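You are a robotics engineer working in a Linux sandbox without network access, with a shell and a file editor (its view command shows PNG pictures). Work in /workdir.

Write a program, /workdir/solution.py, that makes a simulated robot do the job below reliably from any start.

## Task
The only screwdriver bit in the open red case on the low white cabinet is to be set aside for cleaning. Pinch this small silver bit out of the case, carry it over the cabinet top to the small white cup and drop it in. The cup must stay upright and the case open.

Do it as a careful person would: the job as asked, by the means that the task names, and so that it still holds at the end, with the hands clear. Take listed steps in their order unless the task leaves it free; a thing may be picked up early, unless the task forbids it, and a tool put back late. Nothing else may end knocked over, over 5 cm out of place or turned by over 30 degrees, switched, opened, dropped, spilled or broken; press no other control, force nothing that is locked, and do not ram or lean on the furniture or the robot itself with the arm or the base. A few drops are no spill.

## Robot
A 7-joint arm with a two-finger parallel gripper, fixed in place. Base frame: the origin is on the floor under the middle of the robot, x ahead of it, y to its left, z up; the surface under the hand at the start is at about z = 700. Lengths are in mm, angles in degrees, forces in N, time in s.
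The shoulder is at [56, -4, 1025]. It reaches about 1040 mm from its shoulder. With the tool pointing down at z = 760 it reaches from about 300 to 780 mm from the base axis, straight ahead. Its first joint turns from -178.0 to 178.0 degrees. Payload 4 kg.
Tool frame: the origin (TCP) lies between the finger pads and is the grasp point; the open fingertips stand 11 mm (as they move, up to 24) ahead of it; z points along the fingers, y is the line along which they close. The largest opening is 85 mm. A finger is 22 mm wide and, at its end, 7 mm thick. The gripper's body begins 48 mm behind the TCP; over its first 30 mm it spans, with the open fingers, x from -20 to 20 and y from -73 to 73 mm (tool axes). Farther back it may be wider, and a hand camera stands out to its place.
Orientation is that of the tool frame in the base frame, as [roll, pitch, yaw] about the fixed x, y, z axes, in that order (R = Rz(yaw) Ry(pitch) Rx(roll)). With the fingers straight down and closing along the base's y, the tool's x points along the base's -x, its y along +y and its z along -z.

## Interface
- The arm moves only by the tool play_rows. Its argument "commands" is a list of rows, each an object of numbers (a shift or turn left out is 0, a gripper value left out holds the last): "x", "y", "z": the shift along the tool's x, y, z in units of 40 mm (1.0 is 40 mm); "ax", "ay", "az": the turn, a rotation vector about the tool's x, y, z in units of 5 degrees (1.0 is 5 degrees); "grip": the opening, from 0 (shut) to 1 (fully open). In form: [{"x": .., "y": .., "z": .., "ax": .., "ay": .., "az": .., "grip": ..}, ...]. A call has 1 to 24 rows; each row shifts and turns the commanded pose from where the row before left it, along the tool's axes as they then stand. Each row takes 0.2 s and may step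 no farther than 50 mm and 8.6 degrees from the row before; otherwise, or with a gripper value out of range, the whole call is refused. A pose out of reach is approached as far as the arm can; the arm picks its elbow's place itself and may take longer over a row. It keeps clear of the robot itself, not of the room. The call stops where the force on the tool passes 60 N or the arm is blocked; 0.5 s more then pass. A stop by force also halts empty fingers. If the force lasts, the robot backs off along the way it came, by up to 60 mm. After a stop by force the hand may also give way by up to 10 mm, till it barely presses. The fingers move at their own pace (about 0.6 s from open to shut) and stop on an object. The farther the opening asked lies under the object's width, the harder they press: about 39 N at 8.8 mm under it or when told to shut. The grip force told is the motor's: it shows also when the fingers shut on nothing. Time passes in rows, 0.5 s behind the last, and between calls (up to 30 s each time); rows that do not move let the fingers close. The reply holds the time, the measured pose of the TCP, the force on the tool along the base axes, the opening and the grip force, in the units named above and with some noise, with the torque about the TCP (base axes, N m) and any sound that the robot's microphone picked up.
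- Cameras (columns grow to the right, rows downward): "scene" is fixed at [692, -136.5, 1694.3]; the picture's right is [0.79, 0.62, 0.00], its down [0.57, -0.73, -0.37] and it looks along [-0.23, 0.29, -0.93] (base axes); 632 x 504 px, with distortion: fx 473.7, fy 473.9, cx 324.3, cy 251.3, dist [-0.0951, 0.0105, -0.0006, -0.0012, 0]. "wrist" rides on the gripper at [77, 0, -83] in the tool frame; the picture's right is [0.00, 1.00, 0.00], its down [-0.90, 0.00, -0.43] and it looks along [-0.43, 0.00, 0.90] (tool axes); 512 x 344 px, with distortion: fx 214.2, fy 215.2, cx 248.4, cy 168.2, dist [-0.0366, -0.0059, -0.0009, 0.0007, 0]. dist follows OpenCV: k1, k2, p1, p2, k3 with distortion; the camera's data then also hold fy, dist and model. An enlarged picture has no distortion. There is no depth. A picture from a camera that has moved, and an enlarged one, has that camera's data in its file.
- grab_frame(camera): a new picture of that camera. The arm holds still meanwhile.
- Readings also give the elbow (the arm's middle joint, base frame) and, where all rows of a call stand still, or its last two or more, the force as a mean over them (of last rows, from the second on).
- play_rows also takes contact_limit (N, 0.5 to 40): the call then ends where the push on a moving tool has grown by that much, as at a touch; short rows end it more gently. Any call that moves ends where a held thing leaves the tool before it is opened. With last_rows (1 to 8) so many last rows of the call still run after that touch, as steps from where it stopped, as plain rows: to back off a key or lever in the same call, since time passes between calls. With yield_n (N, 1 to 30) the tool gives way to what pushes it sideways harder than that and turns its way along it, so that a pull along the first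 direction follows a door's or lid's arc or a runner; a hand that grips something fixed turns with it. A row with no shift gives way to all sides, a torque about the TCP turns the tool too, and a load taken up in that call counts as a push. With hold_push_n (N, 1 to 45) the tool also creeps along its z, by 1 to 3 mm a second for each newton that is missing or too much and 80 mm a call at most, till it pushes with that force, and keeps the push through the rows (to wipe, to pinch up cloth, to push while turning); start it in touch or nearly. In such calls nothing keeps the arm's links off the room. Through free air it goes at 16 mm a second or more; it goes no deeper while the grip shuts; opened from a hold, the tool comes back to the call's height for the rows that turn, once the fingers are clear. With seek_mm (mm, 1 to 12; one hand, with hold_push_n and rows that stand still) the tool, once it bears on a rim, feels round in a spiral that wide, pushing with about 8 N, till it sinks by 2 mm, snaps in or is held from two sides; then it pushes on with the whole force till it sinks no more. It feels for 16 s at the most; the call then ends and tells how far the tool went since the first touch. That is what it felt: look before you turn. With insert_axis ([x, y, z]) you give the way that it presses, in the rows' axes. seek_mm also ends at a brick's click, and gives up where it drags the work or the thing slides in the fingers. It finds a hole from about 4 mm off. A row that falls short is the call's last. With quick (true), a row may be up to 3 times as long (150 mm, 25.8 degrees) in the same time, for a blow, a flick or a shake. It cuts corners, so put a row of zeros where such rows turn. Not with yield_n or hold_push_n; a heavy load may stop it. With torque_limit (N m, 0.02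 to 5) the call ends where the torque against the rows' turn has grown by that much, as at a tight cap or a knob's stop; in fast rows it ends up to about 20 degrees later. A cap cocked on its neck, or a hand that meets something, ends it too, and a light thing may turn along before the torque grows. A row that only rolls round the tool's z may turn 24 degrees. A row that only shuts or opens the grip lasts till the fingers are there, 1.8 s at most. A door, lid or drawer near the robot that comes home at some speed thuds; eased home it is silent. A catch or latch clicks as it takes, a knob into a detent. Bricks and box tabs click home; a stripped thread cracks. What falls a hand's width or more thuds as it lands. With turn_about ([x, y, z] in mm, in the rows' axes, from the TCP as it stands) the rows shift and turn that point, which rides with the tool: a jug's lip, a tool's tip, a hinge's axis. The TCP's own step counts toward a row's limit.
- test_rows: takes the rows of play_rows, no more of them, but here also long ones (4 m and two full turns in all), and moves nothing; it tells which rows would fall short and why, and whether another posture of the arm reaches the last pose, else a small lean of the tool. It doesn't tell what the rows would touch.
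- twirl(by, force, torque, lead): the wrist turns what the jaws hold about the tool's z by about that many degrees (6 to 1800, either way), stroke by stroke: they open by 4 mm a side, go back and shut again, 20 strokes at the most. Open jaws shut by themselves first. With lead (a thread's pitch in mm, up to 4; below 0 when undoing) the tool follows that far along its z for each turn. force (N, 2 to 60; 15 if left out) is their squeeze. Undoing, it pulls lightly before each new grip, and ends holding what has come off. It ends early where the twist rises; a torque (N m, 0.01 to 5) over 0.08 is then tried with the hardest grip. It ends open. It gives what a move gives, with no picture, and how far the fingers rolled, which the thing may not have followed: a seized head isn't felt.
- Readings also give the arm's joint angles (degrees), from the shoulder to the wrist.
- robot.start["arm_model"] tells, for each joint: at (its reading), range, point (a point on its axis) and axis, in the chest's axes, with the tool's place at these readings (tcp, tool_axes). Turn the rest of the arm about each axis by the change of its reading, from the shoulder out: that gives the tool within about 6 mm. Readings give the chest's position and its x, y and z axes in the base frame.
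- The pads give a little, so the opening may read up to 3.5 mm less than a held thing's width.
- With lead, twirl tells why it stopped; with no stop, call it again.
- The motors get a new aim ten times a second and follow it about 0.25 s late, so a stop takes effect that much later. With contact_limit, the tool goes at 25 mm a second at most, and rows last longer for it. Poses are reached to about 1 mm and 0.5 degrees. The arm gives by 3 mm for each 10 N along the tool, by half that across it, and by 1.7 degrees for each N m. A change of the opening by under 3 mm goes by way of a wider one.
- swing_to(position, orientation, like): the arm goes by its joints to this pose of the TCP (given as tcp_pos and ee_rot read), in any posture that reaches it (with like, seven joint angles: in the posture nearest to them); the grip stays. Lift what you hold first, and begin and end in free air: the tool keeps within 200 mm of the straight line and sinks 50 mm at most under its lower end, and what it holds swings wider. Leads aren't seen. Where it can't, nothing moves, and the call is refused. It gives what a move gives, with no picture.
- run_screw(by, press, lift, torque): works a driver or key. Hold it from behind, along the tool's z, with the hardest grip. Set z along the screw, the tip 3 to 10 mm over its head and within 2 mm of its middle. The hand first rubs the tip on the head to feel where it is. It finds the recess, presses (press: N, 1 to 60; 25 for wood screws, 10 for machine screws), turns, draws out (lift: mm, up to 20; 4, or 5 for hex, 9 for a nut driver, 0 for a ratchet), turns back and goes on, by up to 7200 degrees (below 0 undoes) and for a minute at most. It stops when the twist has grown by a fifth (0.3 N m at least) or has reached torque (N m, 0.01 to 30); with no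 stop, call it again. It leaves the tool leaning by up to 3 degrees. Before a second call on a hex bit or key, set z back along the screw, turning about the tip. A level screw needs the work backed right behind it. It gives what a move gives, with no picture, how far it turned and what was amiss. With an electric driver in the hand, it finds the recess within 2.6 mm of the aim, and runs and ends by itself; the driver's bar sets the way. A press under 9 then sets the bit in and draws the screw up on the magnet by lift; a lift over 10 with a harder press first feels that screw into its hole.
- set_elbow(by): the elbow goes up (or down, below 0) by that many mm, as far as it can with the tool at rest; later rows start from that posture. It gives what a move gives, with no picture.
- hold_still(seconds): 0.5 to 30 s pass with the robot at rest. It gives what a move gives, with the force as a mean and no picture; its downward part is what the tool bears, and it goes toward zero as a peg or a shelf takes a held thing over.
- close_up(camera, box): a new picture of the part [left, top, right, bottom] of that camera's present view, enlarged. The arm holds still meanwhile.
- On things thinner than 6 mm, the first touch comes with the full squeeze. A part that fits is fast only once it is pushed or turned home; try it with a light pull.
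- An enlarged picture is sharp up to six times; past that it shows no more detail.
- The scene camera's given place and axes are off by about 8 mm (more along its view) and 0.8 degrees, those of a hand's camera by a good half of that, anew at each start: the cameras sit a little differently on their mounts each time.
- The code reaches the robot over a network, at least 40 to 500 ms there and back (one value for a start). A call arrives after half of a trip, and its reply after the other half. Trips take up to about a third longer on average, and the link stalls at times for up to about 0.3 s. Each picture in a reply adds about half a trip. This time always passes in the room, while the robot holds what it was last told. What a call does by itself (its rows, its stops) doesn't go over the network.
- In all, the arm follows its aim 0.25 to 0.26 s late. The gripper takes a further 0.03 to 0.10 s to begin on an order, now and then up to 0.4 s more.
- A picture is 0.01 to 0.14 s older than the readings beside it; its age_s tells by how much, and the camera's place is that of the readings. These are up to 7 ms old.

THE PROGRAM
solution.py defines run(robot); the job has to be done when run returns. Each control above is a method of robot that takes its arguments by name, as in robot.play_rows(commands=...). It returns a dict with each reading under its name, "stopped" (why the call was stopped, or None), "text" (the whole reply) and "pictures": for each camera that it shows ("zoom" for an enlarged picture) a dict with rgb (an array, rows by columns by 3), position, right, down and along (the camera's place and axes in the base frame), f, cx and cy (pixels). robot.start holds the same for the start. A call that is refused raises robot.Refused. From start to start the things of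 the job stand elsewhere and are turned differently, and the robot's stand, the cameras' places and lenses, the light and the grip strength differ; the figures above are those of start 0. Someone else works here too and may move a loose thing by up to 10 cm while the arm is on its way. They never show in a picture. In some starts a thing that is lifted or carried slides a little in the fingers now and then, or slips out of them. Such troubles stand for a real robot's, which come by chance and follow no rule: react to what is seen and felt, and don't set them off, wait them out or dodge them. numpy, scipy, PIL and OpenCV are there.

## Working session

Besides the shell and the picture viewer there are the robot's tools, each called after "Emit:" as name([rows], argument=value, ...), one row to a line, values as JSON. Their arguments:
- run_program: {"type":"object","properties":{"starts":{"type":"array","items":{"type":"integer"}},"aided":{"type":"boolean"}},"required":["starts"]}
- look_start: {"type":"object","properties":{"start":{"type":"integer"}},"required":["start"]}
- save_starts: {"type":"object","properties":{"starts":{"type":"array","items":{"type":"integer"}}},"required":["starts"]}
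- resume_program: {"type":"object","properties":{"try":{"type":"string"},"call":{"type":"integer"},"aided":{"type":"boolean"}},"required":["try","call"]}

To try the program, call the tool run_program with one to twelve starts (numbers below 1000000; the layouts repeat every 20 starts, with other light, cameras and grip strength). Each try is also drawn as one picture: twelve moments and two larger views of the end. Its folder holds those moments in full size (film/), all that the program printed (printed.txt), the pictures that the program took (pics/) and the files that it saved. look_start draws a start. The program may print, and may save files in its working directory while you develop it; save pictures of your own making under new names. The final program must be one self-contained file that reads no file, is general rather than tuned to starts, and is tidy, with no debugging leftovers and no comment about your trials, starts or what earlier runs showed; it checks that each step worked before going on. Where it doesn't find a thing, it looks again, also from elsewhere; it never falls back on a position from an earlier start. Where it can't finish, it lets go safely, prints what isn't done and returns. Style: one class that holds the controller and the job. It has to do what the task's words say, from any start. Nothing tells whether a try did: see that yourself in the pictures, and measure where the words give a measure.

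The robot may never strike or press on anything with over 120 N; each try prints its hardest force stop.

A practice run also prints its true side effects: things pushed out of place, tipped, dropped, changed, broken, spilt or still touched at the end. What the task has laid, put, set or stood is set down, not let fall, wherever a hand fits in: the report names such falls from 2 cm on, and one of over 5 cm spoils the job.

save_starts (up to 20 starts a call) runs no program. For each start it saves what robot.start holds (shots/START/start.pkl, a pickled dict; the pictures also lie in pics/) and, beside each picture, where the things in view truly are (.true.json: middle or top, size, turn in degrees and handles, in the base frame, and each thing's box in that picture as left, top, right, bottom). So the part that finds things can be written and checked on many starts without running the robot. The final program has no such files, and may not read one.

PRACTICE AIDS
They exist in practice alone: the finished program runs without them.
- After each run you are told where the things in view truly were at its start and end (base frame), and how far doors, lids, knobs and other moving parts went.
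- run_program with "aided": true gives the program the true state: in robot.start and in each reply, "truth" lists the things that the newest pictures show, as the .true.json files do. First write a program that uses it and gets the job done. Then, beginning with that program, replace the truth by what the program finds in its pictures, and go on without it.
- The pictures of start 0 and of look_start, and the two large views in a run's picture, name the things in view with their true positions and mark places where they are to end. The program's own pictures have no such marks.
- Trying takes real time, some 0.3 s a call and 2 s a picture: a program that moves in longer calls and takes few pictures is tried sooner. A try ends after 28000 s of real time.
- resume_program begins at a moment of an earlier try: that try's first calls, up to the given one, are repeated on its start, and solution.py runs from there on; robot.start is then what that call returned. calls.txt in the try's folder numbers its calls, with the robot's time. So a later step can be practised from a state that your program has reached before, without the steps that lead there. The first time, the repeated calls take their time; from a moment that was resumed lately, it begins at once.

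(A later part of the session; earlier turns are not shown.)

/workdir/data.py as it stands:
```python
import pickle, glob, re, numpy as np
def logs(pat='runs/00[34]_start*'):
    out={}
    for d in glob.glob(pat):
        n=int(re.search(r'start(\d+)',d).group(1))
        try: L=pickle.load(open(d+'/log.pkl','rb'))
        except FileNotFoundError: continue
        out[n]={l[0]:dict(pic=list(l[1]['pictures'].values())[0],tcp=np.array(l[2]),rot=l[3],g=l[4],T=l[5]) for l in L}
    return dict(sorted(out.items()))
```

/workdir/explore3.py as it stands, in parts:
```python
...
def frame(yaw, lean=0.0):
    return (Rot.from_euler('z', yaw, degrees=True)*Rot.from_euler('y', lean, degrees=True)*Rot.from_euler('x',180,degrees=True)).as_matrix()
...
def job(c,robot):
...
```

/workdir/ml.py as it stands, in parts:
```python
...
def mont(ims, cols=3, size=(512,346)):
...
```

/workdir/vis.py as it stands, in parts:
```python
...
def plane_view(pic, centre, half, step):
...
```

```bash
cd /workdir; python3 - <<'E'
from data import *; from ml import mont; import cv2
from vis import *
D=logs('runs/005_*')
ims=[]
for n,d in D.items():
    for k in ['b90_2','b90_3','b90_4']:
        if k in d: ims.append((f'{n} {k}',d[k]['pic']['rgb']))
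cv2.imwrite('v/a.png',mont(ims,5,(384,260)))
ims=[]
for n,d in D.items():
    for i in (1,2,3,4):
        if f'look{i}' not in d: continue
        b=np.array(d[f'look{i}']['T']['driver bit']['centre'])
        for k in [f'scene{i-1}',f'look{i}']:
            v,_,_=plane_view(d[k]['pic'],b,50,0.66); ims.append((f'{n} {k}',v.astype(np.uint8)))
cv2.imwrite('v/b.png',mont(ims,12,(152,152)))
E
```

```text
(no output)
```

View /workdir/v/a.png

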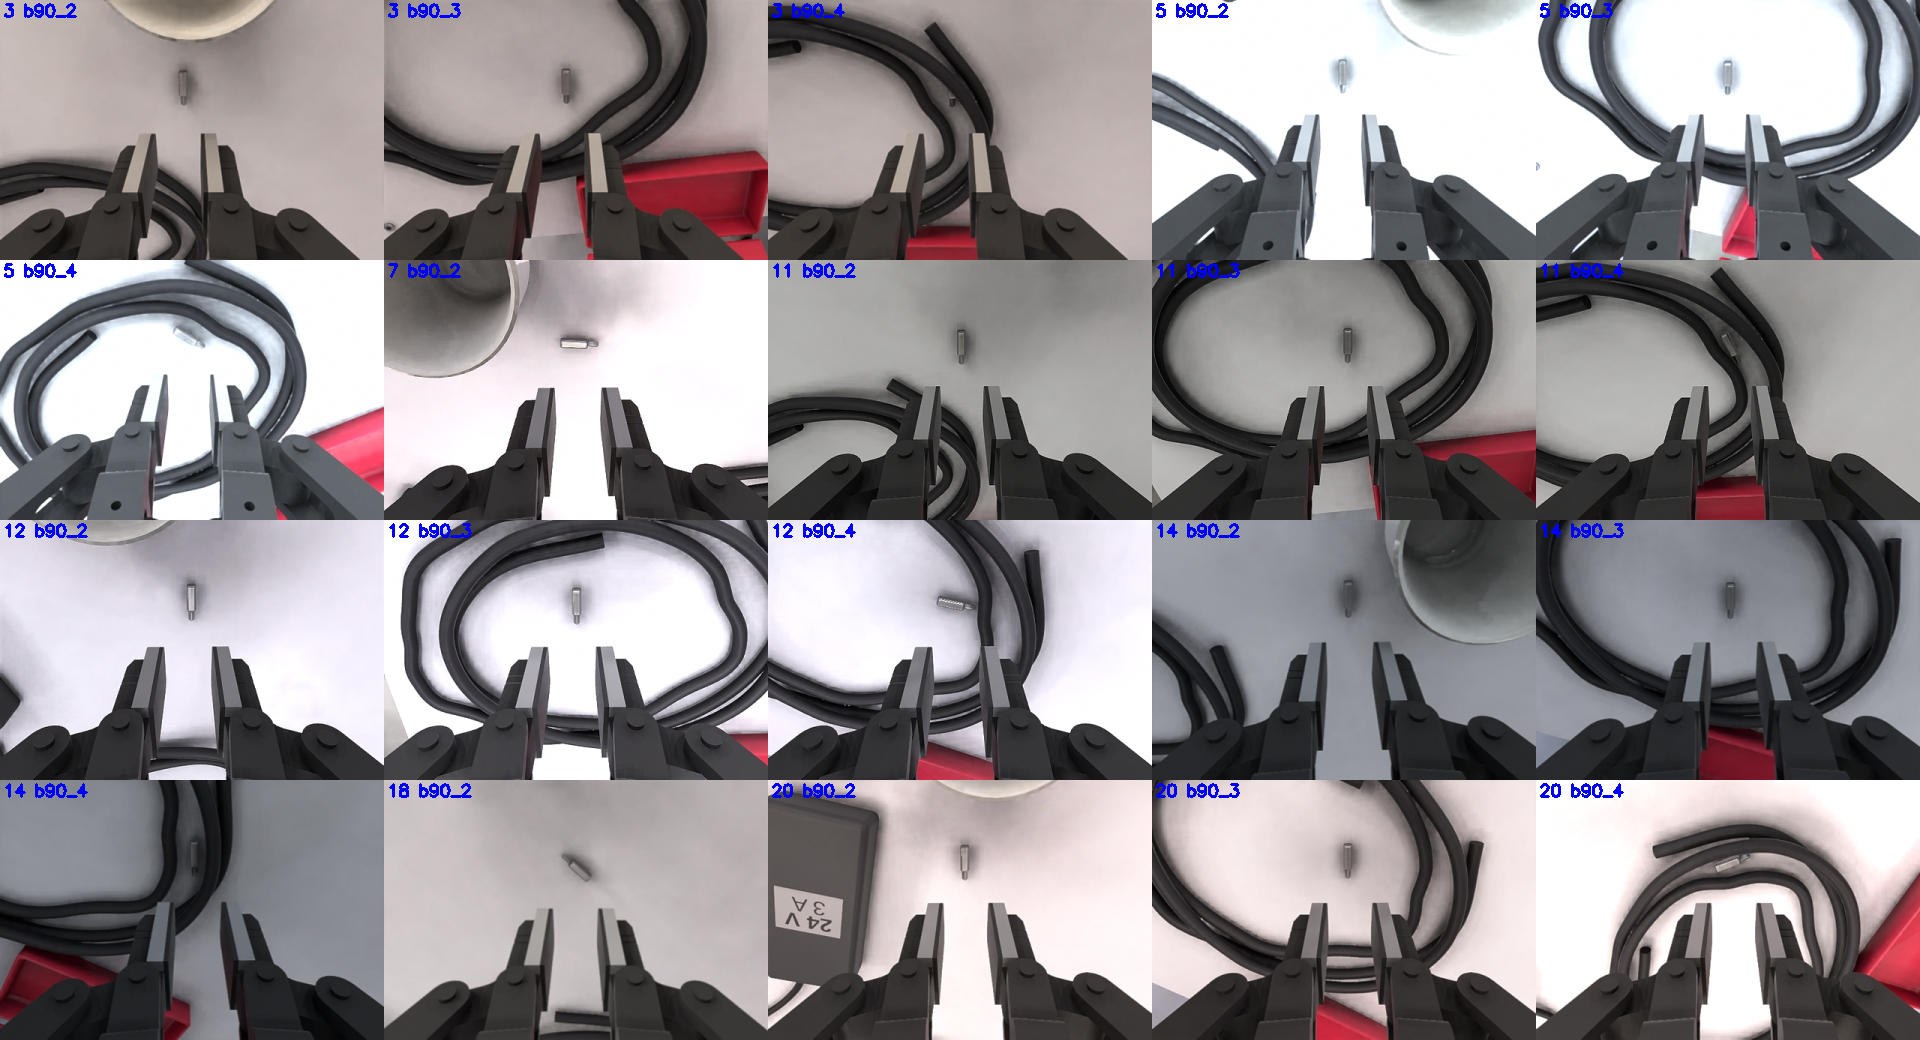

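View /workdir/v/b.png

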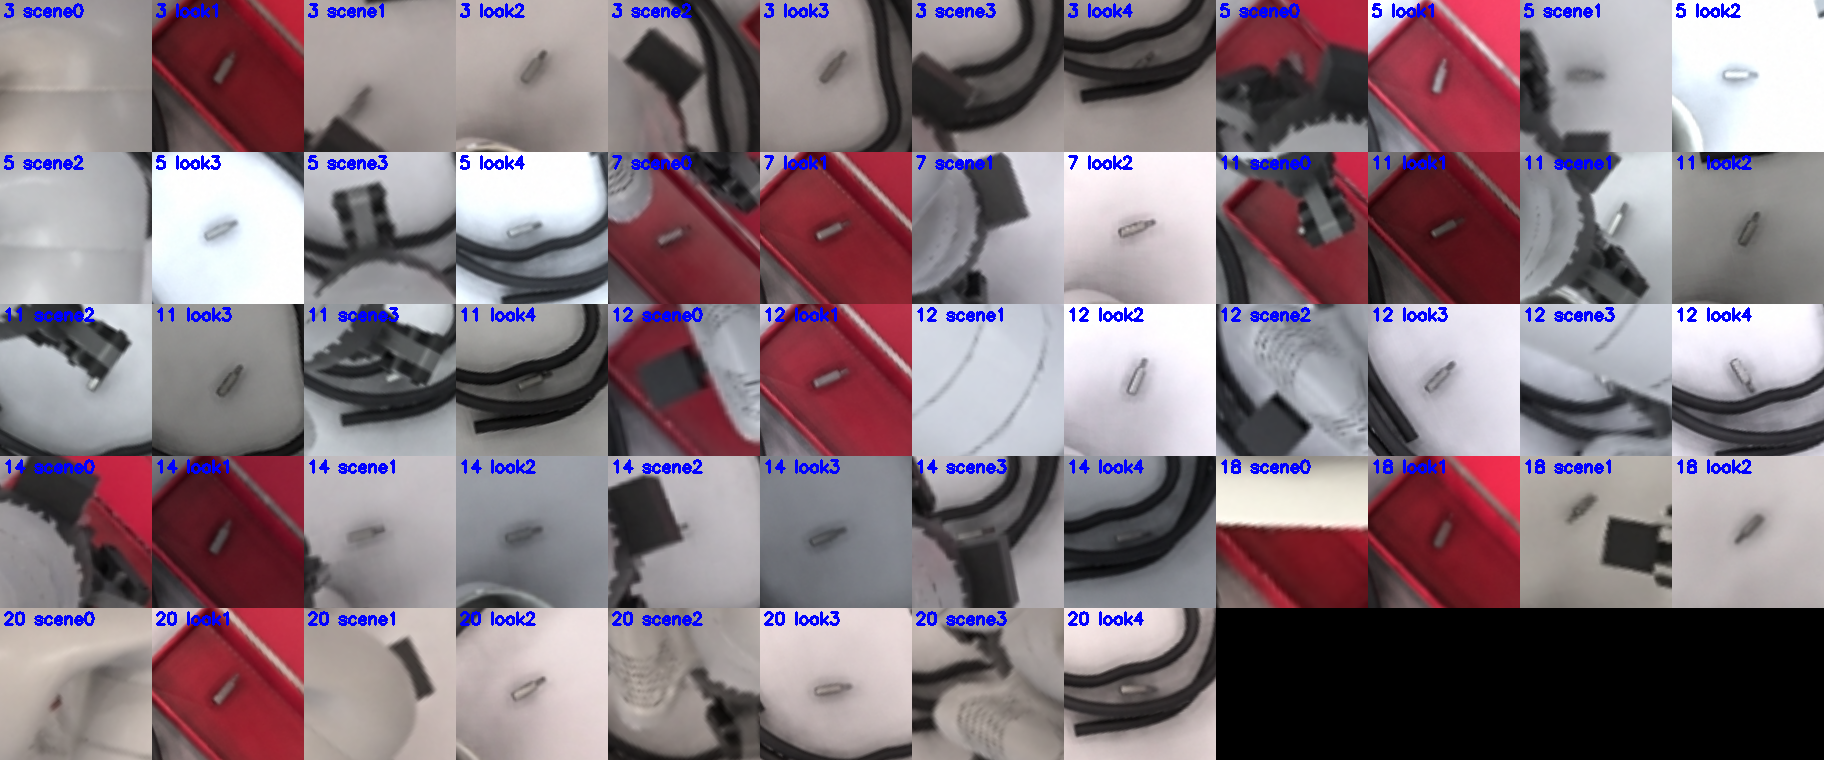

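```bash
cd /workdir; cat > solution.py <<'E'
"""Pinch the screwdriver bit out of the open red case and drop it into the white cup.

Lengths are in mm and angles in degrees, in the base frame unless said otherwise.
A case is (x, y, heading of its hinge side); a pose is (tcp, yaw, lean), where the
lean is a level rotation vector that tilts the downward tool.
"""
from itertools import product

import cv2
import numpy as np
from scipy.ndimage import binary_fill_holes, map_coordinates
from scipy.spatial.transform import Rotation

UP = np.array([0.0, 0.0, 1.0])

# The things of the job.
TOP = 700.0
RIM, CUP_RADIUS, CUP_FLOOR = TOP + 78.0, 35.5, TOP + 8.0
CASE_LENGTH, CASE_WIDTH, CASE_HEIGHT, CASE_WALL, CASE_FLOOR = 140.0, 70.0, 20.0, 3.0, TOP + 4.0
LID_WIDTH, LID_OPEN = 71.0, 120.0
BIT_LENGTH, BIT_WIDTH = 25.0, 6.3

# The hand, in the tool frame. Each pad shows the hand camera a light grey strip.
FULL_OPENING, PINCH_OPENING, RELEASE_OPENING = 85.0, 20.0, 14.0
PAD_HALF = 11.0
STRIP_INNER, STRIP_OUTER, STRIP_START, STRIP_END = 1.6, 6.6, 2.3, 36.3
HAND_PROFILE = np.array([  # distance behind the fingertips, half width, thickness behind a pad
    [0, 11, 7], [8, 11, 7], [10, 11, 12], [34, 14, 14], [44, 18, 27], [72, 22, 63], [110, 48, 63]])
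CAMERA_PLACE, CAMERA_RADIUS = np.array([77.0, 0.0, -88.0]), 30.0

# How the arm works.
WRIST_TURN, WRIST_LIMIT = 150.0, 165.0
SURVEY_HEIGHT, LOOK_HEIGHT, CARRY_HEIGHT = TOP + 340.0, TOP + 185.0, RIM + 70.0
TOUCH_FORCE = 2.0
ATTEMPTS = 7


# ---------------------------------------------------------------- geometry

def heading(degrees):
    return np.array([np.cos(np.radians(degrees)), np.sin(np.radians(degrees)), 0.0])


def wrapped(degrees):
    return (degrees + 180) % 360 - 180


def at_height(point, z):
    return np.array([point[0], point[1], z], float)


def apart(a, b):
    return float(np.hypot(a[0] - b[0], a[1] - b[1]))


def tool_axes(yaw, lean):
    upright = np.column_stack([heading(yaw), heading(yaw - 90), -UP])
    return Rotation.from_rotvec(lean, degrees=True).as_matrix() @ upright


def tip_ahead(opening):
    """How far the fingertips stand ahead of the TCP."""
    return float(np.interp(opening, [0, 20, 40, 60, 85], [24.0, 23.8, 22.0, 18.5, 10.7]))


def hand_clearance(points, opening):
    """The least gap between the hand and points that are given in the tool frame."""
    behind = tip_ahead(opening) - points[:, 2]
    half_x, half_y = (np.interp(behind, HAND_PROFILE[:, 0], HAND_PROFILE[:, k]) for k in (1, 2))
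    gap = np.maximum(abs(points[:, 0]) - half_x, abs(points[:, 1]) - half_y - opening / 2)
    camera_gap = np.linalg.norm(points - CAMERA_PLACE, axis=1) - CAMERA_RADIUS
    return min(np.maximum(gap, -behind).min(initial=99.0), camera_gap.min(initial=99.0))


def case_points(case, local):
    """Base places of points given along the case, toward its hinge and up from the top."""
    axes = np.array([heading(case[2] + 90), heading(case[2]), UP])
    return at_height(case, TOP) + np.asarray(local, float) @ axes


def tray_corners(case, inset, heights):
    x, y = CASE_LENGTH / 2 - inset, CASE_WIDTH / 2 - inset
    return case_points(case, list(product((-x, x), (-y, y), heights)))


def lid_points(case, count):
    _, rise, _ = out_and_up = heading(180 - LID_OPEN)
    grid = product(np.linspace(-CASE_LENGTH / 2, CASE_LENGTH / 2, count), np.linspace(2, LID_WIDTH, count))
    return case_points(case, [[x, CASE_WIDTH / 2 + 1.5 + w * out_and_up[0], CASE_HEIGHT + 1 + w * rise]
                              for x, w in grid])


def wall_points(case):
    points = []
    for inset, z in product((0, CASE_WALL), (CASE_HEIGHT / 2, CASE_HEIGHT)):
        x, y = CASE_LENGTH / 2 - inset, CASE_WIDTH / 2 - inset
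        points += product(np.linspace(-x, x, 36), (-y, y), [z])
        points += product((-x, x), np.linspace(-y, y, 18), [z])
    return case_points(case, points)


def cup_points(cup):
    rings = [(CUP_RADIUS - 7, TOP + 15), (CUP_RADIUS - 3, TOP + 35), (CUP_RADIUS, TOP + 57), (CUP_RADIUS, RIM)]
    return np.array([at_height(cup, z) + r * heading(a) for r, z in rings for a in range(0, 360, 10)])


# ---------------------------------------------------------------- pictures

def camera_axes(pic):
    return np.array([pic["right"], pic["down"], pic["along"]], float)


def project(pic, points):
    local = (np.asarray(points, float) - pic["position"]) @ camera_axes(pic).T
    depth = np.maximum(local[..., 2], 1.0)
    x, y = local[..., 0] / depth, local[..., 1] / depth
    k1, k2, p1, p2, k3 = pic.get("dist", np.zeros(5))
    r2 = np.minimum(x * x + y * y, 3.5)
    gain, in_lens = 1 + r2 * (k1 + r2 * (k2 + r2 * k3)), r2 < 3.5
    u = x * gain + in_lens * (2 * p1 * x * y + p2 * (r2 + 2 * x * x))
    v = y * gain + in_lens * (2 * p2 * x * y + p1 * (r2 + 2 * y * y))
    return np.stack([pic["cx"] + pic["f"] * u, pic["cy"] + pic.get("fy", pic["f"]) * v], -1)


def pixel_on_plane(pic, pixel, z):
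    lens = np.array([[pic["f"], 0, pic["cx"]], [0, pic.get("fy", pic["f"]), pic["cy"]], [0, 0, 1]])
    flat = cv2.undistortPoints(np.array([[pixel]], float), lens, np.array(pic.get("dist", np.zeros(5)), float))
    ray = np.append(flat, 1) @ camera_axes(pic)
    return pic["position"] + ray * (z - pic["position"][2]) / min(ray[2], -1e-3)


def silhouette(pic, bodies):
    """The part of the picture that these convex bodies cover, from 0 to 1."""
    drawn = np.zeros(pic["rgb"].shape[:2], np.uint8)
    for corners in bodies:
        outline = (np.clip(project(pic, corners), -2000, 2000) * 16).astype(np.int32)
        cv2.fillConvexPoly(drawn, cv2.convexHull(outline), 255, cv2.LINE_AA, 4)
    return drawn.astype(np.float32) / 255


def plane_view(pic, centre, half, step, hidden=()):
    """The picture laid flat on a level square: its colours, what is in view, each cell's place."""
    offsets = np.arange(-half, half + step / 2, step)
    x, y = np.meshgrid(centre[0] + offsets, centre[1] + offsets)
    places = np.dstack([x, y, np.full_like(x, centre[2])])
    pixels = np.clip(project(pic, places), -9, 9999).astype(np.float32)
    colours = cv2.remap(pic["rgb"].astype(np.float32), pixels, None, cv2.INTER_LINEAR,
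                        borderMode=cv2.BORDER_REPLICATE)
    uncovered = 1 - silhouette(pic, [*pic.get("hand", ()), *hidden])
    return colours, cv2.remap(uncovered, pixels, None, cv2.INTER_LINEAR) > 0.99, places


def blur(image, sigma):
    return cv2.GaussianBlur(image, (0, 0), sigma)


def grown(mask, radius):
    return cv2.distanceTransform((~mask).astype(np.uint8), cv2.DIST_L2, 5) <= radius


def redness(colours):
    colours = colours.astype(np.float32)
    return (colours[..., 0] - colours[..., 1]) / (colours[..., 0] + 12)


def log_light(colours):
    return np.log(colours.mean(2, dtype=np.float32) + 10)


def peaks(score, radius, count):
    score = score.copy()
    for _ in range(count):
        row, column = np.unravel_index(np.argmax(score), score.shape)
        yield row, column
        cv2.circle(score, (int(column), int(row)), int(radius), -9.0, -1)


def clutter(colours, seen, step):
    """Where dark things of some size lie on the white top."""
    light = colours.max(2)
    white = np.percentile(light[seen], 80) if seen.any() else 0.0
    dark = seen & (light < 0.48 * white) & (redness(colours) < 0.3)
    _, labels, stats, _ = cv2.connectedComponentsWithStats(dark.astype(np.uint8))
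    dark &= stats[labels, cv2.CC_STAT_AREA] * step ** 2 > 2 * BIT_LENGTH * BIT_WIDTH
    return dark


# ---------------------------------------------------------------- finding things

def fit_camera_shift(shots):
    """How far the hand camera sits off its given place, from the pads' strips: (score, shift)."""
    edges = []
    for pic, tcp, axes, opening in shots:
        near, far = tip_ahead(opening) - STRIP_START, tip_ahead(opening) - STRIP_END
        rows = []
        for side in (-1, 1):
            inner, outer = side * (opening / 2 + STRIP_INNER), side * (opening / 2 + STRIP_OUTER)
            rows += [(PAD_HALF, inner, z, 0, side, 0) for z in np.linspace(far + 2, near - 2, 8)]
            rows += [(PAD_HALF, outer, z, 0, -side, 0) for z in np.linspace(far + 3, near - 12, 6)]
            rows += [(PAD_HALF, y, far, 0, 0, 1.5) for y in np.linspace(inner + side, outer - side, 5)]
        rows = np.array(rows)
        edges.append((pic, blur(log_light(pic["rgb"]), 1.0), tcp + rows[:, :3] @ axes.T, rows[:, 3:] @ axes.T))

    def rises(shifts, probe):
        found = []
        for pic, light, points, inward in edges:
            moved = points - (shifts @ camera_axes(pic))[:, None]
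            inside, outside = (map_coordinates(light, project(pic, moved + k * inward).T[::-1], order=1).T
                               for k in (probe, -probe))
            found.append(inside - outside)
        return np.hstack(found)

    cube = np.array(list(product(range(-16, 17), repeat=3)), float)
    rough = np.clip(rises(cube, 1.0) / 0.4, -1, 1).mean(1)
    fine = cube[np.argmax(rough)] + cube * 0.15
    return rough.max(), fine[np.argmax(np.clip(rises(fine, 0.3), -0.8, 0.8).mean(1))]


def climb(score, start, steps):
    """Improves a few numbers one by one, in ever smaller steps: (best score, numbers)."""
    best, moves = score(start), np.vstack([np.eye(len(start)), -np.eye(len(start))])
    for step in steps:
        before = None
        while best != before:
            before = best
            for move in moves * step:
                value = score(start + move)
                if value > best:
                    best, start = value, start + move
    return best, start


def find_case(pic):
    """The open case whose outline best covers a red patch of the picture, or None."""
    red = (redness(blur(pic["rgb"], 0.7)) > 0.42) & (pic["rgb"][..., 0] > 45)
    _, labels, stats, centres = cv2.connectedComponentsWithStats(grown(red, 3).astype(np.uint8))
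    in_view = 1 - silhouette(pic, pic.get("hand", ()))
    fits = [(0.7, None)]
    for label in 1 + np.argsort(-stats[1:, cv2.CC_STAT_AREA])[:4]:
        middle = pixel_on_plane(pic, centres[label], TOP + CASE_HEIGHT)
        if stats[label, cv2.CC_STAT_AREA] < 400 or np.hypot(*middle[:2]) > 1200:
            continue
        patch = (red & (labels == label)) * in_view

        def overlap(case):
            drawn = silhouette(pic, [tray_corners(case, 0, (1, CASE_HEIGHT)), lid_points(case, 2)]) * in_view
            common = float(np.vdot(drawn, patch))
            return common / (drawn.sum() + patch.sum() - common + 1)

        rough = [climb(overlap, at_height(middle - 25 * heading(a), a), (8, 4)) for a in range(0, 360, 45)]
        fits.append(climb(overlap, max(rough, key=lambda fit: fit[0])[1], (2, 1, 0.5)))
    return max(fits, key=lambda fit: fit[0])[1]


def fit_rim(pic, guess):
    """The rim nearest to the guess, a round edge that is darker inside: (score, middle)."""
    step = 0.5
    colours, seen, places = plane_view(pic, at_height(guess, RIM), CUP_RADIUS + 22, step)
    sigma = max(0.7, 0.7 * np.linalg.norm(at_height(guess, RIM) - pic["position"]) / pic["f"]) / step
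    light = log_light(colours)
    gy, gx = np.gradient(blur(light, sigma) * sigma)
    size = np.sqrt(gx ** 2 + gy ** 2 + 0.008 ** 2)
    gx, gy = gx / size * seen, gy / size * seen
    half = int((CUP_RADIUS + 4) / step)
    y, x = np.mgrid[-half:half + 1, -half:half + 1] * step
    angle, radius = np.arctan2(y, x), np.hypot(x, y)

    def around(field, at, wave=1.0):
        band = np.exp(-0.5 * ((radius - at) / 1.2) ** 2)
        return cv2.filter2D(field.astype(np.float32), -1, band * wave / band.sum())[half:-half, half:-half]

    edge, inner = CUP_RADIUS - 0.8, CUP_RADIUS - 3.0
    roundness = around(gx ** 2 - gy ** 2, edge, np.cos(2 * angle)) + around(2 * gx * gy, edge, np.sin(2 * angle))
    hollowness = around(gx, inner, np.cos(angle)) + around(gy, inner, np.sin(angle))
    score = (roundness + hollowness) / 2 / np.maximum(around(seen, edge), 0.45)
    row, column = next(peaks(score, 1, 1))
    middle = places[row + half, column + half]
    distance = np.linalg.norm(places - middle, axis=2)
    wall = seen & (abs(distance - CUP_RADIUS + 6) < 2)
    pale = wall.any() and np.percentile(colours[wall].min(1), 20) > 0.3 * np.percentile(pic["rgb"], 85)
    return float(score[row, column]) * pale, middle


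def find_cup(pic, centre, half):
    """The middle of the cup's rim, within a square round the centre, or None."""
    step, margin = 2.0, 20
    colours, seen, places = plane_view(pic, at_height(centre, RIM), half + margin * step, step)
    light = np.where(seen, blur(log_light(colours), 1.5), np.nan)
    size = len(light) - 2 * margin

    def ring(radius):
        shifts = [margin + np.rint(radius / step * heading(a)[:2]).astype(int) for a in range(0, 360, 18)]
        return np.array([light[row:row + size, column:column + size] for column, row in shifts])

    shade = ring(CUP_RADIUS + 3) - ring(CUP_RADIUS - 11)
    hollow = np.nan_to_num(np.clip(shade, -0.15, 0.2)).mean(0)
    fits = [fit_rim(pic, places[row + margin, column + margin]) for row, column in peaks(hollow, margin, 8)]
    return max([(0.55, None), *fits], key=lambda fit: fit[0])[1]


def find_bars(field, usable, places, step, width):
    """Short bars that stand out of the field, best first: (contrast, middle, heading)."""
    length, half = 15.0, int(20 / step)
    y, x = np.mgrid[-half:half + 1, -half:half + 1] * step
    field = (field * usable).astype(np.float32)

    def mean(mask):
        return cv2.filter2D(field, -1, mask / mask.sum(), borderType=cv2.BORDER_CONSTANT)

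    contrast = np.zeros_like(field)
    for c, s, _ in map(heading, range(0, 180, 15)):
        along, across = x * c + y * s, y * c - x * s
        beside = [mean((abs(along) < length / 2) & (abs(k * across - width / 2 - 4) < 1)) for k in (-1, 1)]
        beyond = [mean((abs(across) < width) & (abs(k * along - 17) < 1.5)) for k in (-1, 1)]
        core = mean((abs(along) < length / 2) & (abs(across) < width / 2))
        contrast = np.maximum(contrast, core - np.max(beside + beyond, axis=0))
    smooth, bars = blur(field, 1.0 / step), []
    for row, column in peaks(contrast * usable, BIT_LENGTH / step, 4):
        if contrast[row, column] < 0.15:
            break
        level = smooth[row, column] - 0.45 * min(contrast[row, column], smooth[row, column])
        close = np.linalg.norm(places - places[row, column], axis=2) < BIT_LENGTH
        _, labels = cv2.connectedComponents((close & (smooth > level)).astype(np.uint8))
        blob = places[labels == labels[row, column]]
        if len(blob) < 3:
            continue
        spreads, directions = np.linalg.eigh(np.cov(blob[:, :2].T))
        across, along = np.sqrt(12 * abs(spreads))
        if 11 < along < 32 and across < min(13, along / 1.4):
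            direction = np.degrees(np.arctan2(directions[1, 1], directions[0, 1]))
            bars.append((float(contrast[row, column]), blob.mean(0), direction))
    return bars


def bits_in_case(pic, centre, half, case):
    """Grey bars on the case's red floor."""
    step = 0.5
    colours, seen, places = plane_view(pic, at_height(centre, CASE_FLOOR + 5), half, step)
    red = redness(colours)
    offsets = places - at_height(case, 0)
    inside = seen & (abs(offsets @ heading(case[2])) < CASE_WIDTH / 2 - 1)
    inside &= abs(offsets @ heading(case[2] + 90)) < CASE_LENGTH / 2 - 1
    if inside.sum() * step ** 2 < 500 or np.median(red[inside]) < 0.4:
        return []
    return find_bars(np.clip(1 - red / np.median(red[inside]), 0, 1), inside, places, step, 4.0)


def bits_on_top(pic, centre, half, hidden):
    """Small bars full of sharp edges on the plain white top, outside the hidden bodies."""
    step = 0.5
    colours, seen, places = plane_view(pic, at_height(centre, TOP + 4), half, step, hidden)
    light = log_light(colours)
    edges = np.hypot(*np.gradient(blur(light, 0.6 / step) - blur(light, 2.5 / step), step))
    taken = clutter(colours, seen, step) | (blur(redness(colours), 2) > 0.35)
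    usable = ~grown(taken | ~seen, 2.5 / step)
    if not usable.any():
        return []
    field = blur(np.clip((edges - 2 * np.median(edges[usable])) / 0.035, 0, 1) * usable, 0.8 / step)
    return [bar for bar in find_bars(field, usable, places, step, 7.0) if bar[0] > 0.4]


def bit_in_cup(pic, cup):
    """Whether something light and slim lies on the cup's shaded floor."""
    step = 0.5
    colours, seen, places = plane_view(pic, at_height(cup, CUP_FLOOR + 5), 40, step)
    light = blur(log_light(colours), 1.0)
    disc = cv2.getStructuringElement(cv2.MORPH_ELLIPSE, (int(8 / step) + 1,) * 2)
    gleam = cv2.morphologyEx(light, cv2.MORPH_TOPHAT, disc)
    floor = seen & (np.linalg.norm(places - at_height(cup, CUP_FLOOR + 5), axis=2) < 17)
    return (floor & (gleam > 0.1)).sum() * step ** 2 > 10
E
cat > t2.py <<'E'
from solution import *; import solution as S; from data import *; import json,sys,time
np.set_printoptions(precision=1,suppress=True,linewidth=220)
def shot(e): return e['pic'],e['tcp'],Rotation.from_euler('xyz',e['rot'],degrees=True).as_matrix(),e['g']
def hand(e):
    _,tcp,axes,g=shot(e); tip=tip_ahead(g); out=[]
    for side in (-1,1):
        lv=[[[x,side*y,tip+1.5-b] for x in (-hx-1,hx+1) for y in (g/2-1.5,g/2+t+2)] for b,hx,t in HAND_PROFILE]
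        out+=[tcp+np.array(a+b)@axes.T for a,b in zip(lv,lv[1:])]
    return out
def fix(e,m): p=e['pic']; return dict(p,position=p['position']+m@camera_axes(p),hand=hand(e))
if __name__=='__main__':
  D=logs(); E=[]
  for n,d in D.items():
    t=time.time(); sc,m=fit_camera_shift([shot(d['g85']),shot(d['b90'])]); t1=time.time()-t
    row=[]; s=[]
    case=find_case(fix(d['case'],m)); b=np.array(d['b48']['T']['driver bit']['centre']); ce=case-np.r_[b[:2]+[29.2,29.8],-45]; ce[2]=wrapped(ce[2])
    for k in ['case','b90','b48']:
        e=d[k]; b=np.array(e['T']['driver bit']['centre']); r=bits_in_case(fix(e,m),case if k=='case' else b+[2,2,0],85 if k=='case' else 35,case); s.append(len(r)); r=r[0]
        dd=r[1]-b; row+= [dd@heading(146),dd@heading(56),(r[2]-146+90)%180-90]; s.append(r[0])
    for k in ['cup120','cup85','check']:
        e=d[k]; c=np.array(e['T']['small white cup']['centre'])+[0,0,39]; q,g=fit_rim(fix(e,m),c+[5,-5,0])
        dd=(g-c)@shot(e)[2]; row+=[dd[0],dd[1]]; s.append(q)
    g=find_cup(fix(d['mid'],m),c,150); g2=find_cup(fix(d['cup120'],m),c+[40,40,0],150)
    E.append(row+list(ce))
    print(n,'%.2f'%sc,np.array(row),ce,np.round(s,2).tolist(),None if g is None else round(apart(g,c),1),round(apart(g2,c),1),bit_in_cup(fix(d['check'],m),c))
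  print(np.mean(E,0)); print(np.std(E,0)); print(t1)
E
time python3 t2.py
```

```text
1 1.00 [ 3.  -1.3 -0.5  3.6 -0.4 -0.2  3.9  0.   0.1  0.   0.   0.   0.   0.5 -0.1] [ 0.  -0.4 -0.5] [1.0, 0.72, 1.0, 0.81, 1.0, 0.75, 0.76, 0.78, 0.76] None 0.0 True
2 1.00 [ 4.8  0.4  0.4  3.8  0.4  0.5  4.3  0.3  0.3  0.5  0.4  0.4 -1.   1.   0.4] [ 0.3  1.9 -0.5] [1.0, 0.8, 3.0, 0.79, 2.0, 0.8, 0.76, 0.0, 0.77] None 0.7 True
3 1.00 [ 6.  -0.6  0.1  5.  -0.2  1.7  5.1 -0.2  0.7  1.   0.5  1.   0.5  1.   0.5] [-1.7  1.6  0. ] [1.0, 0.66, 1.0, 0.66, 1.0, 0.68, 0.77, 0.0, 0.79] None 1.1 True
4 0.95 [6.4 1.4 0.7 5.4 1.2 0.5 5.  0.8 0.8 0.8 0.8 0.3 0.6 2.1 0.1] [0.  3.8 0. ] [1.0, 0.81, 2.0, 0.86, 1.0, 0.83, 0.86, 0.87, 0.83] None 1.1 TrueTraceback (most recent call last):
  File "/workdir/t2.py", line 25, in <module>
    print(n,'%.2f'%sc,np.array(row),ce,np.round(s,2).tolist(),None if g is None else round(apart(g,c),1),round(apart(g2,c),1),bit_in_cup(fix(d['check'],m),c))
                                                                                                               ~~~~~^^^^^^
  File "/workdir/solution.py", line 53, in apart
    return float(np.hypot(a[0] - b[0], a[1] - b[1]))
                          ~^^^
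TypeError: 'NoneType' object is not subscriptable

real	0m33.205s
user	0m29.711s
sys	0m3.448s
```

```bash
cd /workdir; python3 - <<'E'
s=open('solution.py').read()
s=s.replace('''    wall = seen & (abs(distance - CUP_RADIUS + 6) < 2)
    pale = wall.any() and np.percentile(colours[wall].min(1), 20) > 0.3 * np.percentile(pic["rgb"], 85)
''','''    lip = seen & (abs(distance - CUP_RADIUS + 2) < 1.5)
    pale = lip.any() and np.median(colours[lip].min(1)) > 0.48 * np.percentile(pic["rgb"], 80)
''')
s=s.replace('''    return find_bars(np.clip(1 - red / np.median(red[inside]), 0, 1), inside, places, step, 4.0)''','''    return find_bars(np.clip(1 - red / np.median(red[inside]), 0, 1), inside, places, step, 4.0, 0.3)''')
s=s.replace('''    return [bar for bar in find_bars(field, usable, places, step, 7.0) if bar[0] > 0.4]''','''    return find_bars(field, usable, places, step, 7.0, 0.3)''')
s=s.replace("def find_bars(field, usable, places, step, width):","def find_bars(field, usable, places, step, width, least):").replace("contrast[row, column] < 0.15","contrast[row, column] < least")
open('solution.py','w').write(s)
s=open('t2.py').read()
s=s.replace("round(apart(g2,c),1)","None if g2 is None else round(apart(g2,c),1)")
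open('t2.py','w').write(s)
E
cat > t3.py <<'E'
from t2 import *
D=logs('runs/005_*')
for n,d in D.items():
    sc,m=fit_camera_shift([shot(d['g85']),shot(d['b90_0'])])
    case=find_case(fix(d['case'],m))
    for i in (1,2,3,4):
        if f'look{i}' not in d: continue
        o=[]
        for k,half in [(f'look{i}',120),(f'b90_{i}',35),(f'b48_{i}',35)]:
            e=d[k]; t=e['T']['driver bit']; b=np.array(t['centre']); cup=e['T']['small white cup']['centre']
            hid=[cup_points(cup),tray_corners(case,0,(0,20)),lid_points(case,2)]
            r=bits_in_case(fix(e,m),b,half,case) if i==1 else bits_on_top(fix(e,m),b+[3,3,0],half,hid)
            o.append(' '.join('(%.2f %.1f %.0f)'%(q,apart(p,b),(a-t['yaw'])%180-90) for q,p,a in r))
        print(n,i,t['tilt'],' | '.join(o))
E
(python3 t3.py > t3.out 2>&1 &) ; OMP_NUM_THREADS=1 python3 t2.py; cat t3.out
```

```text
1 1.00 [ 3.  -1.3 -0.5  3.6 -0.4 -0.2  3.9  0.   0.1  0.   0.   0.   0.   0.5 -0.1] [ 0.  -0.4 -0.5] [1.0, 0.72, 1.0, 0.81, 1.0, 0.75, 0.76, 0.78, 0.76] None 0.0 True
2 1.00 [ 4.8  0.4  0.4  3.8  0.4  0.5  4.3  0.3  0.3  0.5  0.4  0.4 -1.   1.   0.4] [ 0.3  1.9 -0.5] [1.0, 0.8, 1.0, 0.79, 1.0, 0.8, 0.76, 0.84, 0.77] None 0.7 True
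3 1.00 [ 6.  -0.6  0.1  5.  -0.2  1.7  5.1 -0.2  0.7  1.   0.5  1.   0.5  1.   0.5] [-1.7  1.6  0. ] [1.0, 0.66, 1.0, 0.66, 1.0, 0.68, 0.77, 0.77, 0.79] None 1.1 True
4 0.95 [6.4 1.4 0.7 5.4 1.2 0.5 5.  0.8 0.8 0.8 0.8 0.3 0.6 2.1 0.1] [0.  3.8 0. ] [1.0, 0.81, 1.0, 0.86, 1.0, 0.83, 0.86, 0.87, 0.83] None 1.1 True
5 1.00 [ 5.1  0.6 -0.5  4.1  0.2 -0.   4.   0.2  0.3 13.5  2.7  0.6  0.4  1.6  0.3] [0.5 2.  0. ] [1.0, 0.74, 1.0, 0.83, 1.0, 0.83, 0.53, 0.75, 0.59] None None True
6 1.00 [ 6.1 -1.5  0.8  4.7 -0.8  1.1  5.1 -0.3  1.4  1.5 -0.6  1.5 -0.6  2.4 -1.2] [-2.9  0.3  0. ] [1.0, 0.68, 1.0, 0.74, 1.0, 0.73, 0.88, 0.87, 0.84] None 1.6 True
7 1.00 [ 3.8 -1.8 -0.5  4.3 -0.7  0.6  4.2 -1.   0.8  1.   0.1  0.   0.   1.6 -0.3] [-0.8 -0.2  0. ] [1.0, 0.7, 1.0, 0.75, 1.0, 0.74, 0.82, 0.84, 0.83] None 1.0 True
8 1.00 [ 3.7 -1.1  0.3  4.4 -0.5  0.9  4.1 -0.1  0.8 -0.5 -1.5 -0.5 -1.5  0.5 -1.5] [-0.1 -0.3  0. ] [1.0, 0.69, 1.0, 0.73, 1.0, 0.74, 0.8, 0.88, 0.78] None 1.6 True
9 1.00 [ 5.6 -1.  -0.   4.6 -0.2  0.6  4.6 -0.3 -0.2  0.5  0.5  0.5  0.5  1.5  0.4] [-0.9  1.5 -0.5] [1.0, 0.73, 1.0, 0.74, 1.0, 0.73, 0.76, 0.78, 0.8] None 0.7 True
10 1.00 [ 4.4 -1.1 -0.7  4.5 -0.   0.4  4.4  0.3  0.1 -0.4  1.   0.6  1.5  0.1  1. ] [-1.   0.6 -1. ] [1.0, 0.66, 1.0, 0.8, 1.0, 0.8, 0.75, 0.74, 0.76] None 1.1 True
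11 1.00 [ 2.1 -0.4  0.4  3.4 -0.2  0.8  4.  -0.1  0.7  0.5 -0.   0.   0.   0.5 -0.5] [0.9 0.  0. ] [1.0, 0.66, 1.0, 0.72, 1.0, 0.75, 0.74, 0.79, 0.78] 40.5 0.5 True
12 0.98 [ 2.9 -1.9 -0.1  3.5 -0.8  1.   4.5 -0.8 -0.2  0.1 -1.5  0.1 -0.5 -0.3 -1.5] [ 0.9 -0.3  0. ] [1.0, 0.72, 1.0, 0.78, 1.0, 0.81, 0.79, 0.81, 0.8] None 2.8 True
13 1.00 [ 6.   0.1  0.4  4.5  0.4  0.8  4.9  0.4 -0.9 -0.5  0.5  0.   0.5  0.5  2. ] [-0.3  1.2 -1. ] [1.0, 0.73, 1.0, 0.8, 1.0, 0.82, 0.78, 0.85, 0.78] None 0.7 True
14 1.00 [ 4.6 -3.2  0.6  4.5 -1.4  0.6  4.  -0.8  0.3  0.5 -0.5  0.  -0.5  1.  -1. ] [-2.4 -0.6  0. ] [1.0, 0.76, 1.0, 0.8, 1.0, 0.78, 0.78, 0.78, 0.81] None 0.7 True
15 1.00 [ 2.8 -0.7  0.5  3.4 -0.3  0.6  2.9  0.3 -0.1 -1.4 -0.3 -0.3 -1.1  1.6 -0.7] [ 1.3 -0.3 -0.5] [1.0, 0.71, 1.0, 0.78, 1.0, 0.74, 0.81, 0.8, 0.82] None 1.5 True
16 1.00 [ 4.3 -1.   0.6  4.3 -0.5  0.8  3.9 -0.1 -0.   1.5 -0.9  0.6 -1.   3.7 -1.2] [-0.8  0.5  0. ] [1.0, 0.71, 1.0, 0.75, 1.0, 0.76, 0.69, 0.72, 0.81] None 1.8 True
17 1.00 [ 2.4 -0.6 -0.   3.2  0.   0.9  3.3  0.1  0.6 -0.1  1.   0.5  0.1  0.9  0.6] [1.5 0.1 0. ] [1.0, 0.73, 1.0, 0.78, 1.0, 0.83, 0.79, 0.86, 0.77] None 1.0 True
18 1.00 [ 4.1 -1.2  0.3  3.9 -0.2  0.1  4.6 -0.4 -0.1  0.9  1.1  0.9  0.6  0.9  0.6] [ 0.2  0.5 -1. ] [1.0, 0.6, 1.0, 0.69, 1.0, 0.65, 0.77, 0.77, 0.72] None 1.4 True
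19 1.00 [ 3.6 -0.2  0.7  4.   0.2  1.   4.2  0.5  0.4  0.5  0.5  0.5  0.  -0.   0.5] [0.2 0.7 0. ] [1.0, 0.75, 1.0, 0.76, 1.0, 0.74, 0.75, 0.77, 0.78] None 0.5 True
20 1.00 [ 5.4  0.2 -0.6  4.8  0.6  0.   4.7  0.6  0.3  0.5  0.1  0.5  0.1  1.1 -0.4] [-0.1  2.1 -0.5] [1.0, 0.72, 1.0, 0.76, 1.0, 0.78, 0.82, 0.87, 0.81] None 0.0 True
21 0.99 [4.7 1.1 0.5 4.  1.2 0.4 4.  0.6 0.8 0.3 1.5 0.1 0.5 0.6 0.4] [ 0.5  2.2 -0.5] [1.0, 0.73, 1.0, 0.77, 1.0, 0.69, 0.78, 0.81, 0.8] None 1.5 True
22 1.00 [ 5.   0.6  0.6  4.5  0.7  0.3  4.6  0.5  0.7  1.5  0.4  1.  -0.6  1.5  0.3] [-1.3  1.5  0. ] [1.0, 0.67, 1.0, 0.72, 1.0, 0.72, 0.74, 0.83, 0.81] None 14.8 True
23 1.00 [ 3.4 -0.4  0.2  3.1  0.1  0.2  3.2  0.2 -0.7  0.   1.   0.   0.   0.5  0.5] [ 0.8 -0.1 -0.5] [1.0, 0.75, 1.0, 0.76, 1.0, 0.74, 0.76, 0.81, 0.8] None 1.0 True
24 1.00 [ 5.3  1.3 -0.2  5.1  1.1  0.1  4.3  0.7 -0.2  0.6  1.7  0.2  1.1  1.   1.8] [ 0.3  3.  -1. ] [1.0, 0.67, 1.0, 0.77, 1.0, 0.69, 0.8, 0.8, 0.81] None 1.8 True
[ 4.4 -0.5  0.2  4.2  0.   0.6  4.2  0.1  0.3  0.9  0.4  0.4 -0.   1.1  0.  -0.2  0.9 -0.3]
[1.2 1.1 0.5 0.6 0.6 0.4 0.5 0.5 0.5 2.7 1.  0.4 0.7 0.8 0.9 1.1 1.2 0.4]
3.7858967781066895
3 1 0 (0.71 4.1 0) | (0.72 4.9 -1) | (0.74 4.8 0)
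3 2 0 (0.57 1.3 1) | (0.43 2.8 -2) | (0.64 3.2 -7)
3 3 0 (0.59 2.9 -0) (0.40 158.6 30) | (0.50 1.2 0) | (0.79 42.3 -48) (0.70 3.6 -3)
3 4 180  |  | 
5 1 0 (0.83 3.6 -0) | (0.88 4.2 -0) | (0.87 4.7 -1)
5 2 0 (0.75 3.4 -1) (0.51 121.0 60) (0.45 141.0 8) | (0.41 3.5 2) | 
5 3 0 (0.76 2.5 -1) (0.58 153.6 -53) (0.45 90.1 64) |  | (0.59 2.7 -1)
5 4 90 (0.49 3.0 55) (0.43 112.1 -25) (0.39 157.7 -5) | (0.61 4.1 62) | (0.75 6.2 53)
7 1 0 (0.76 3.8 -0) | (0.73 4.5 1) | (0.76 2.6 0)
7 2 90 (0.70 1.6 87) | (0.78 1.7 88) | (0.76 2.5 83)
11 1 0 (0.74 2.3 -1) | (0.73 3.5 1) | (0.77 3.6 1)
11 2 0 (0.74 1.2 0) (0.35 117.0 -7) | (0.61 0.8 -1) | (0.71 2.4 -1)
11 3 0 (0.77 0.4 0) (0.73 155.0 -14) (0.45 67.0 -46) | (0.73 0.5 -2) | (0.59 1.9 -1)
11 4 90 (0.35 158.1 -41) (0.33 46.2 -3) |  | 
12 1 0 (0.75 3.3 1) | (0.82 3.2 1) | (0.88 3.3 0)
12 2 0 (0.69 0.6 1) | (0.68 2.6 1) | (0.58 3.3 4)
12 3 0 (0.73 1.6 -0) | (0.63 0.8 -0) | (0.59 1.4 0)
12 4 90 (0.62 2.9 70) (0.51 75.4 -72) (0.41 109.3 -70) | (0.41 8.2 77) | (0.51 3.9 79)
14 1 0 (0.81 4.3 0) | (0.86 4.8 0) | (0.84 4.8 -0)
14 2 0 (0.59 3.2 1) (0.34 128.4 -13) |  | (0.49 3.4 0)
14 3 0 (0.64 3.6 -1) (0.35 151.5 -34) | (0.50 2.5 1) | (0.56 4.0 -3)
14 4 0 (0.31 53.9 -46) |  | 
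18 1 0 (0.65 4.6 1) | (0.72 4.9 -0) | (0.67 4.2 -0)
18 2 90 (0.68 1.2 46) | (0.76 1.1 46) | (0.77 1.3 33)
20 1 0 (0.67 4.9 1) | (0.76 5.1 0) | (0.63 5.5 1)
20 2 0 (0.77 1.5 -0) (0.51 113.0 -27) | (0.75 2.0 -4) | 
20 3 0 (0.77 2.8 -1) (0.52 85.7 90) (0.39 156.7 -55) | (0.57 2.2 -2) (0.34 48.6 3) | (0.51 3.5 -2)
20 4 90  | (0.36 29.5 76) | (0.69 42.0 48) (0.48 18.1 -71)
```

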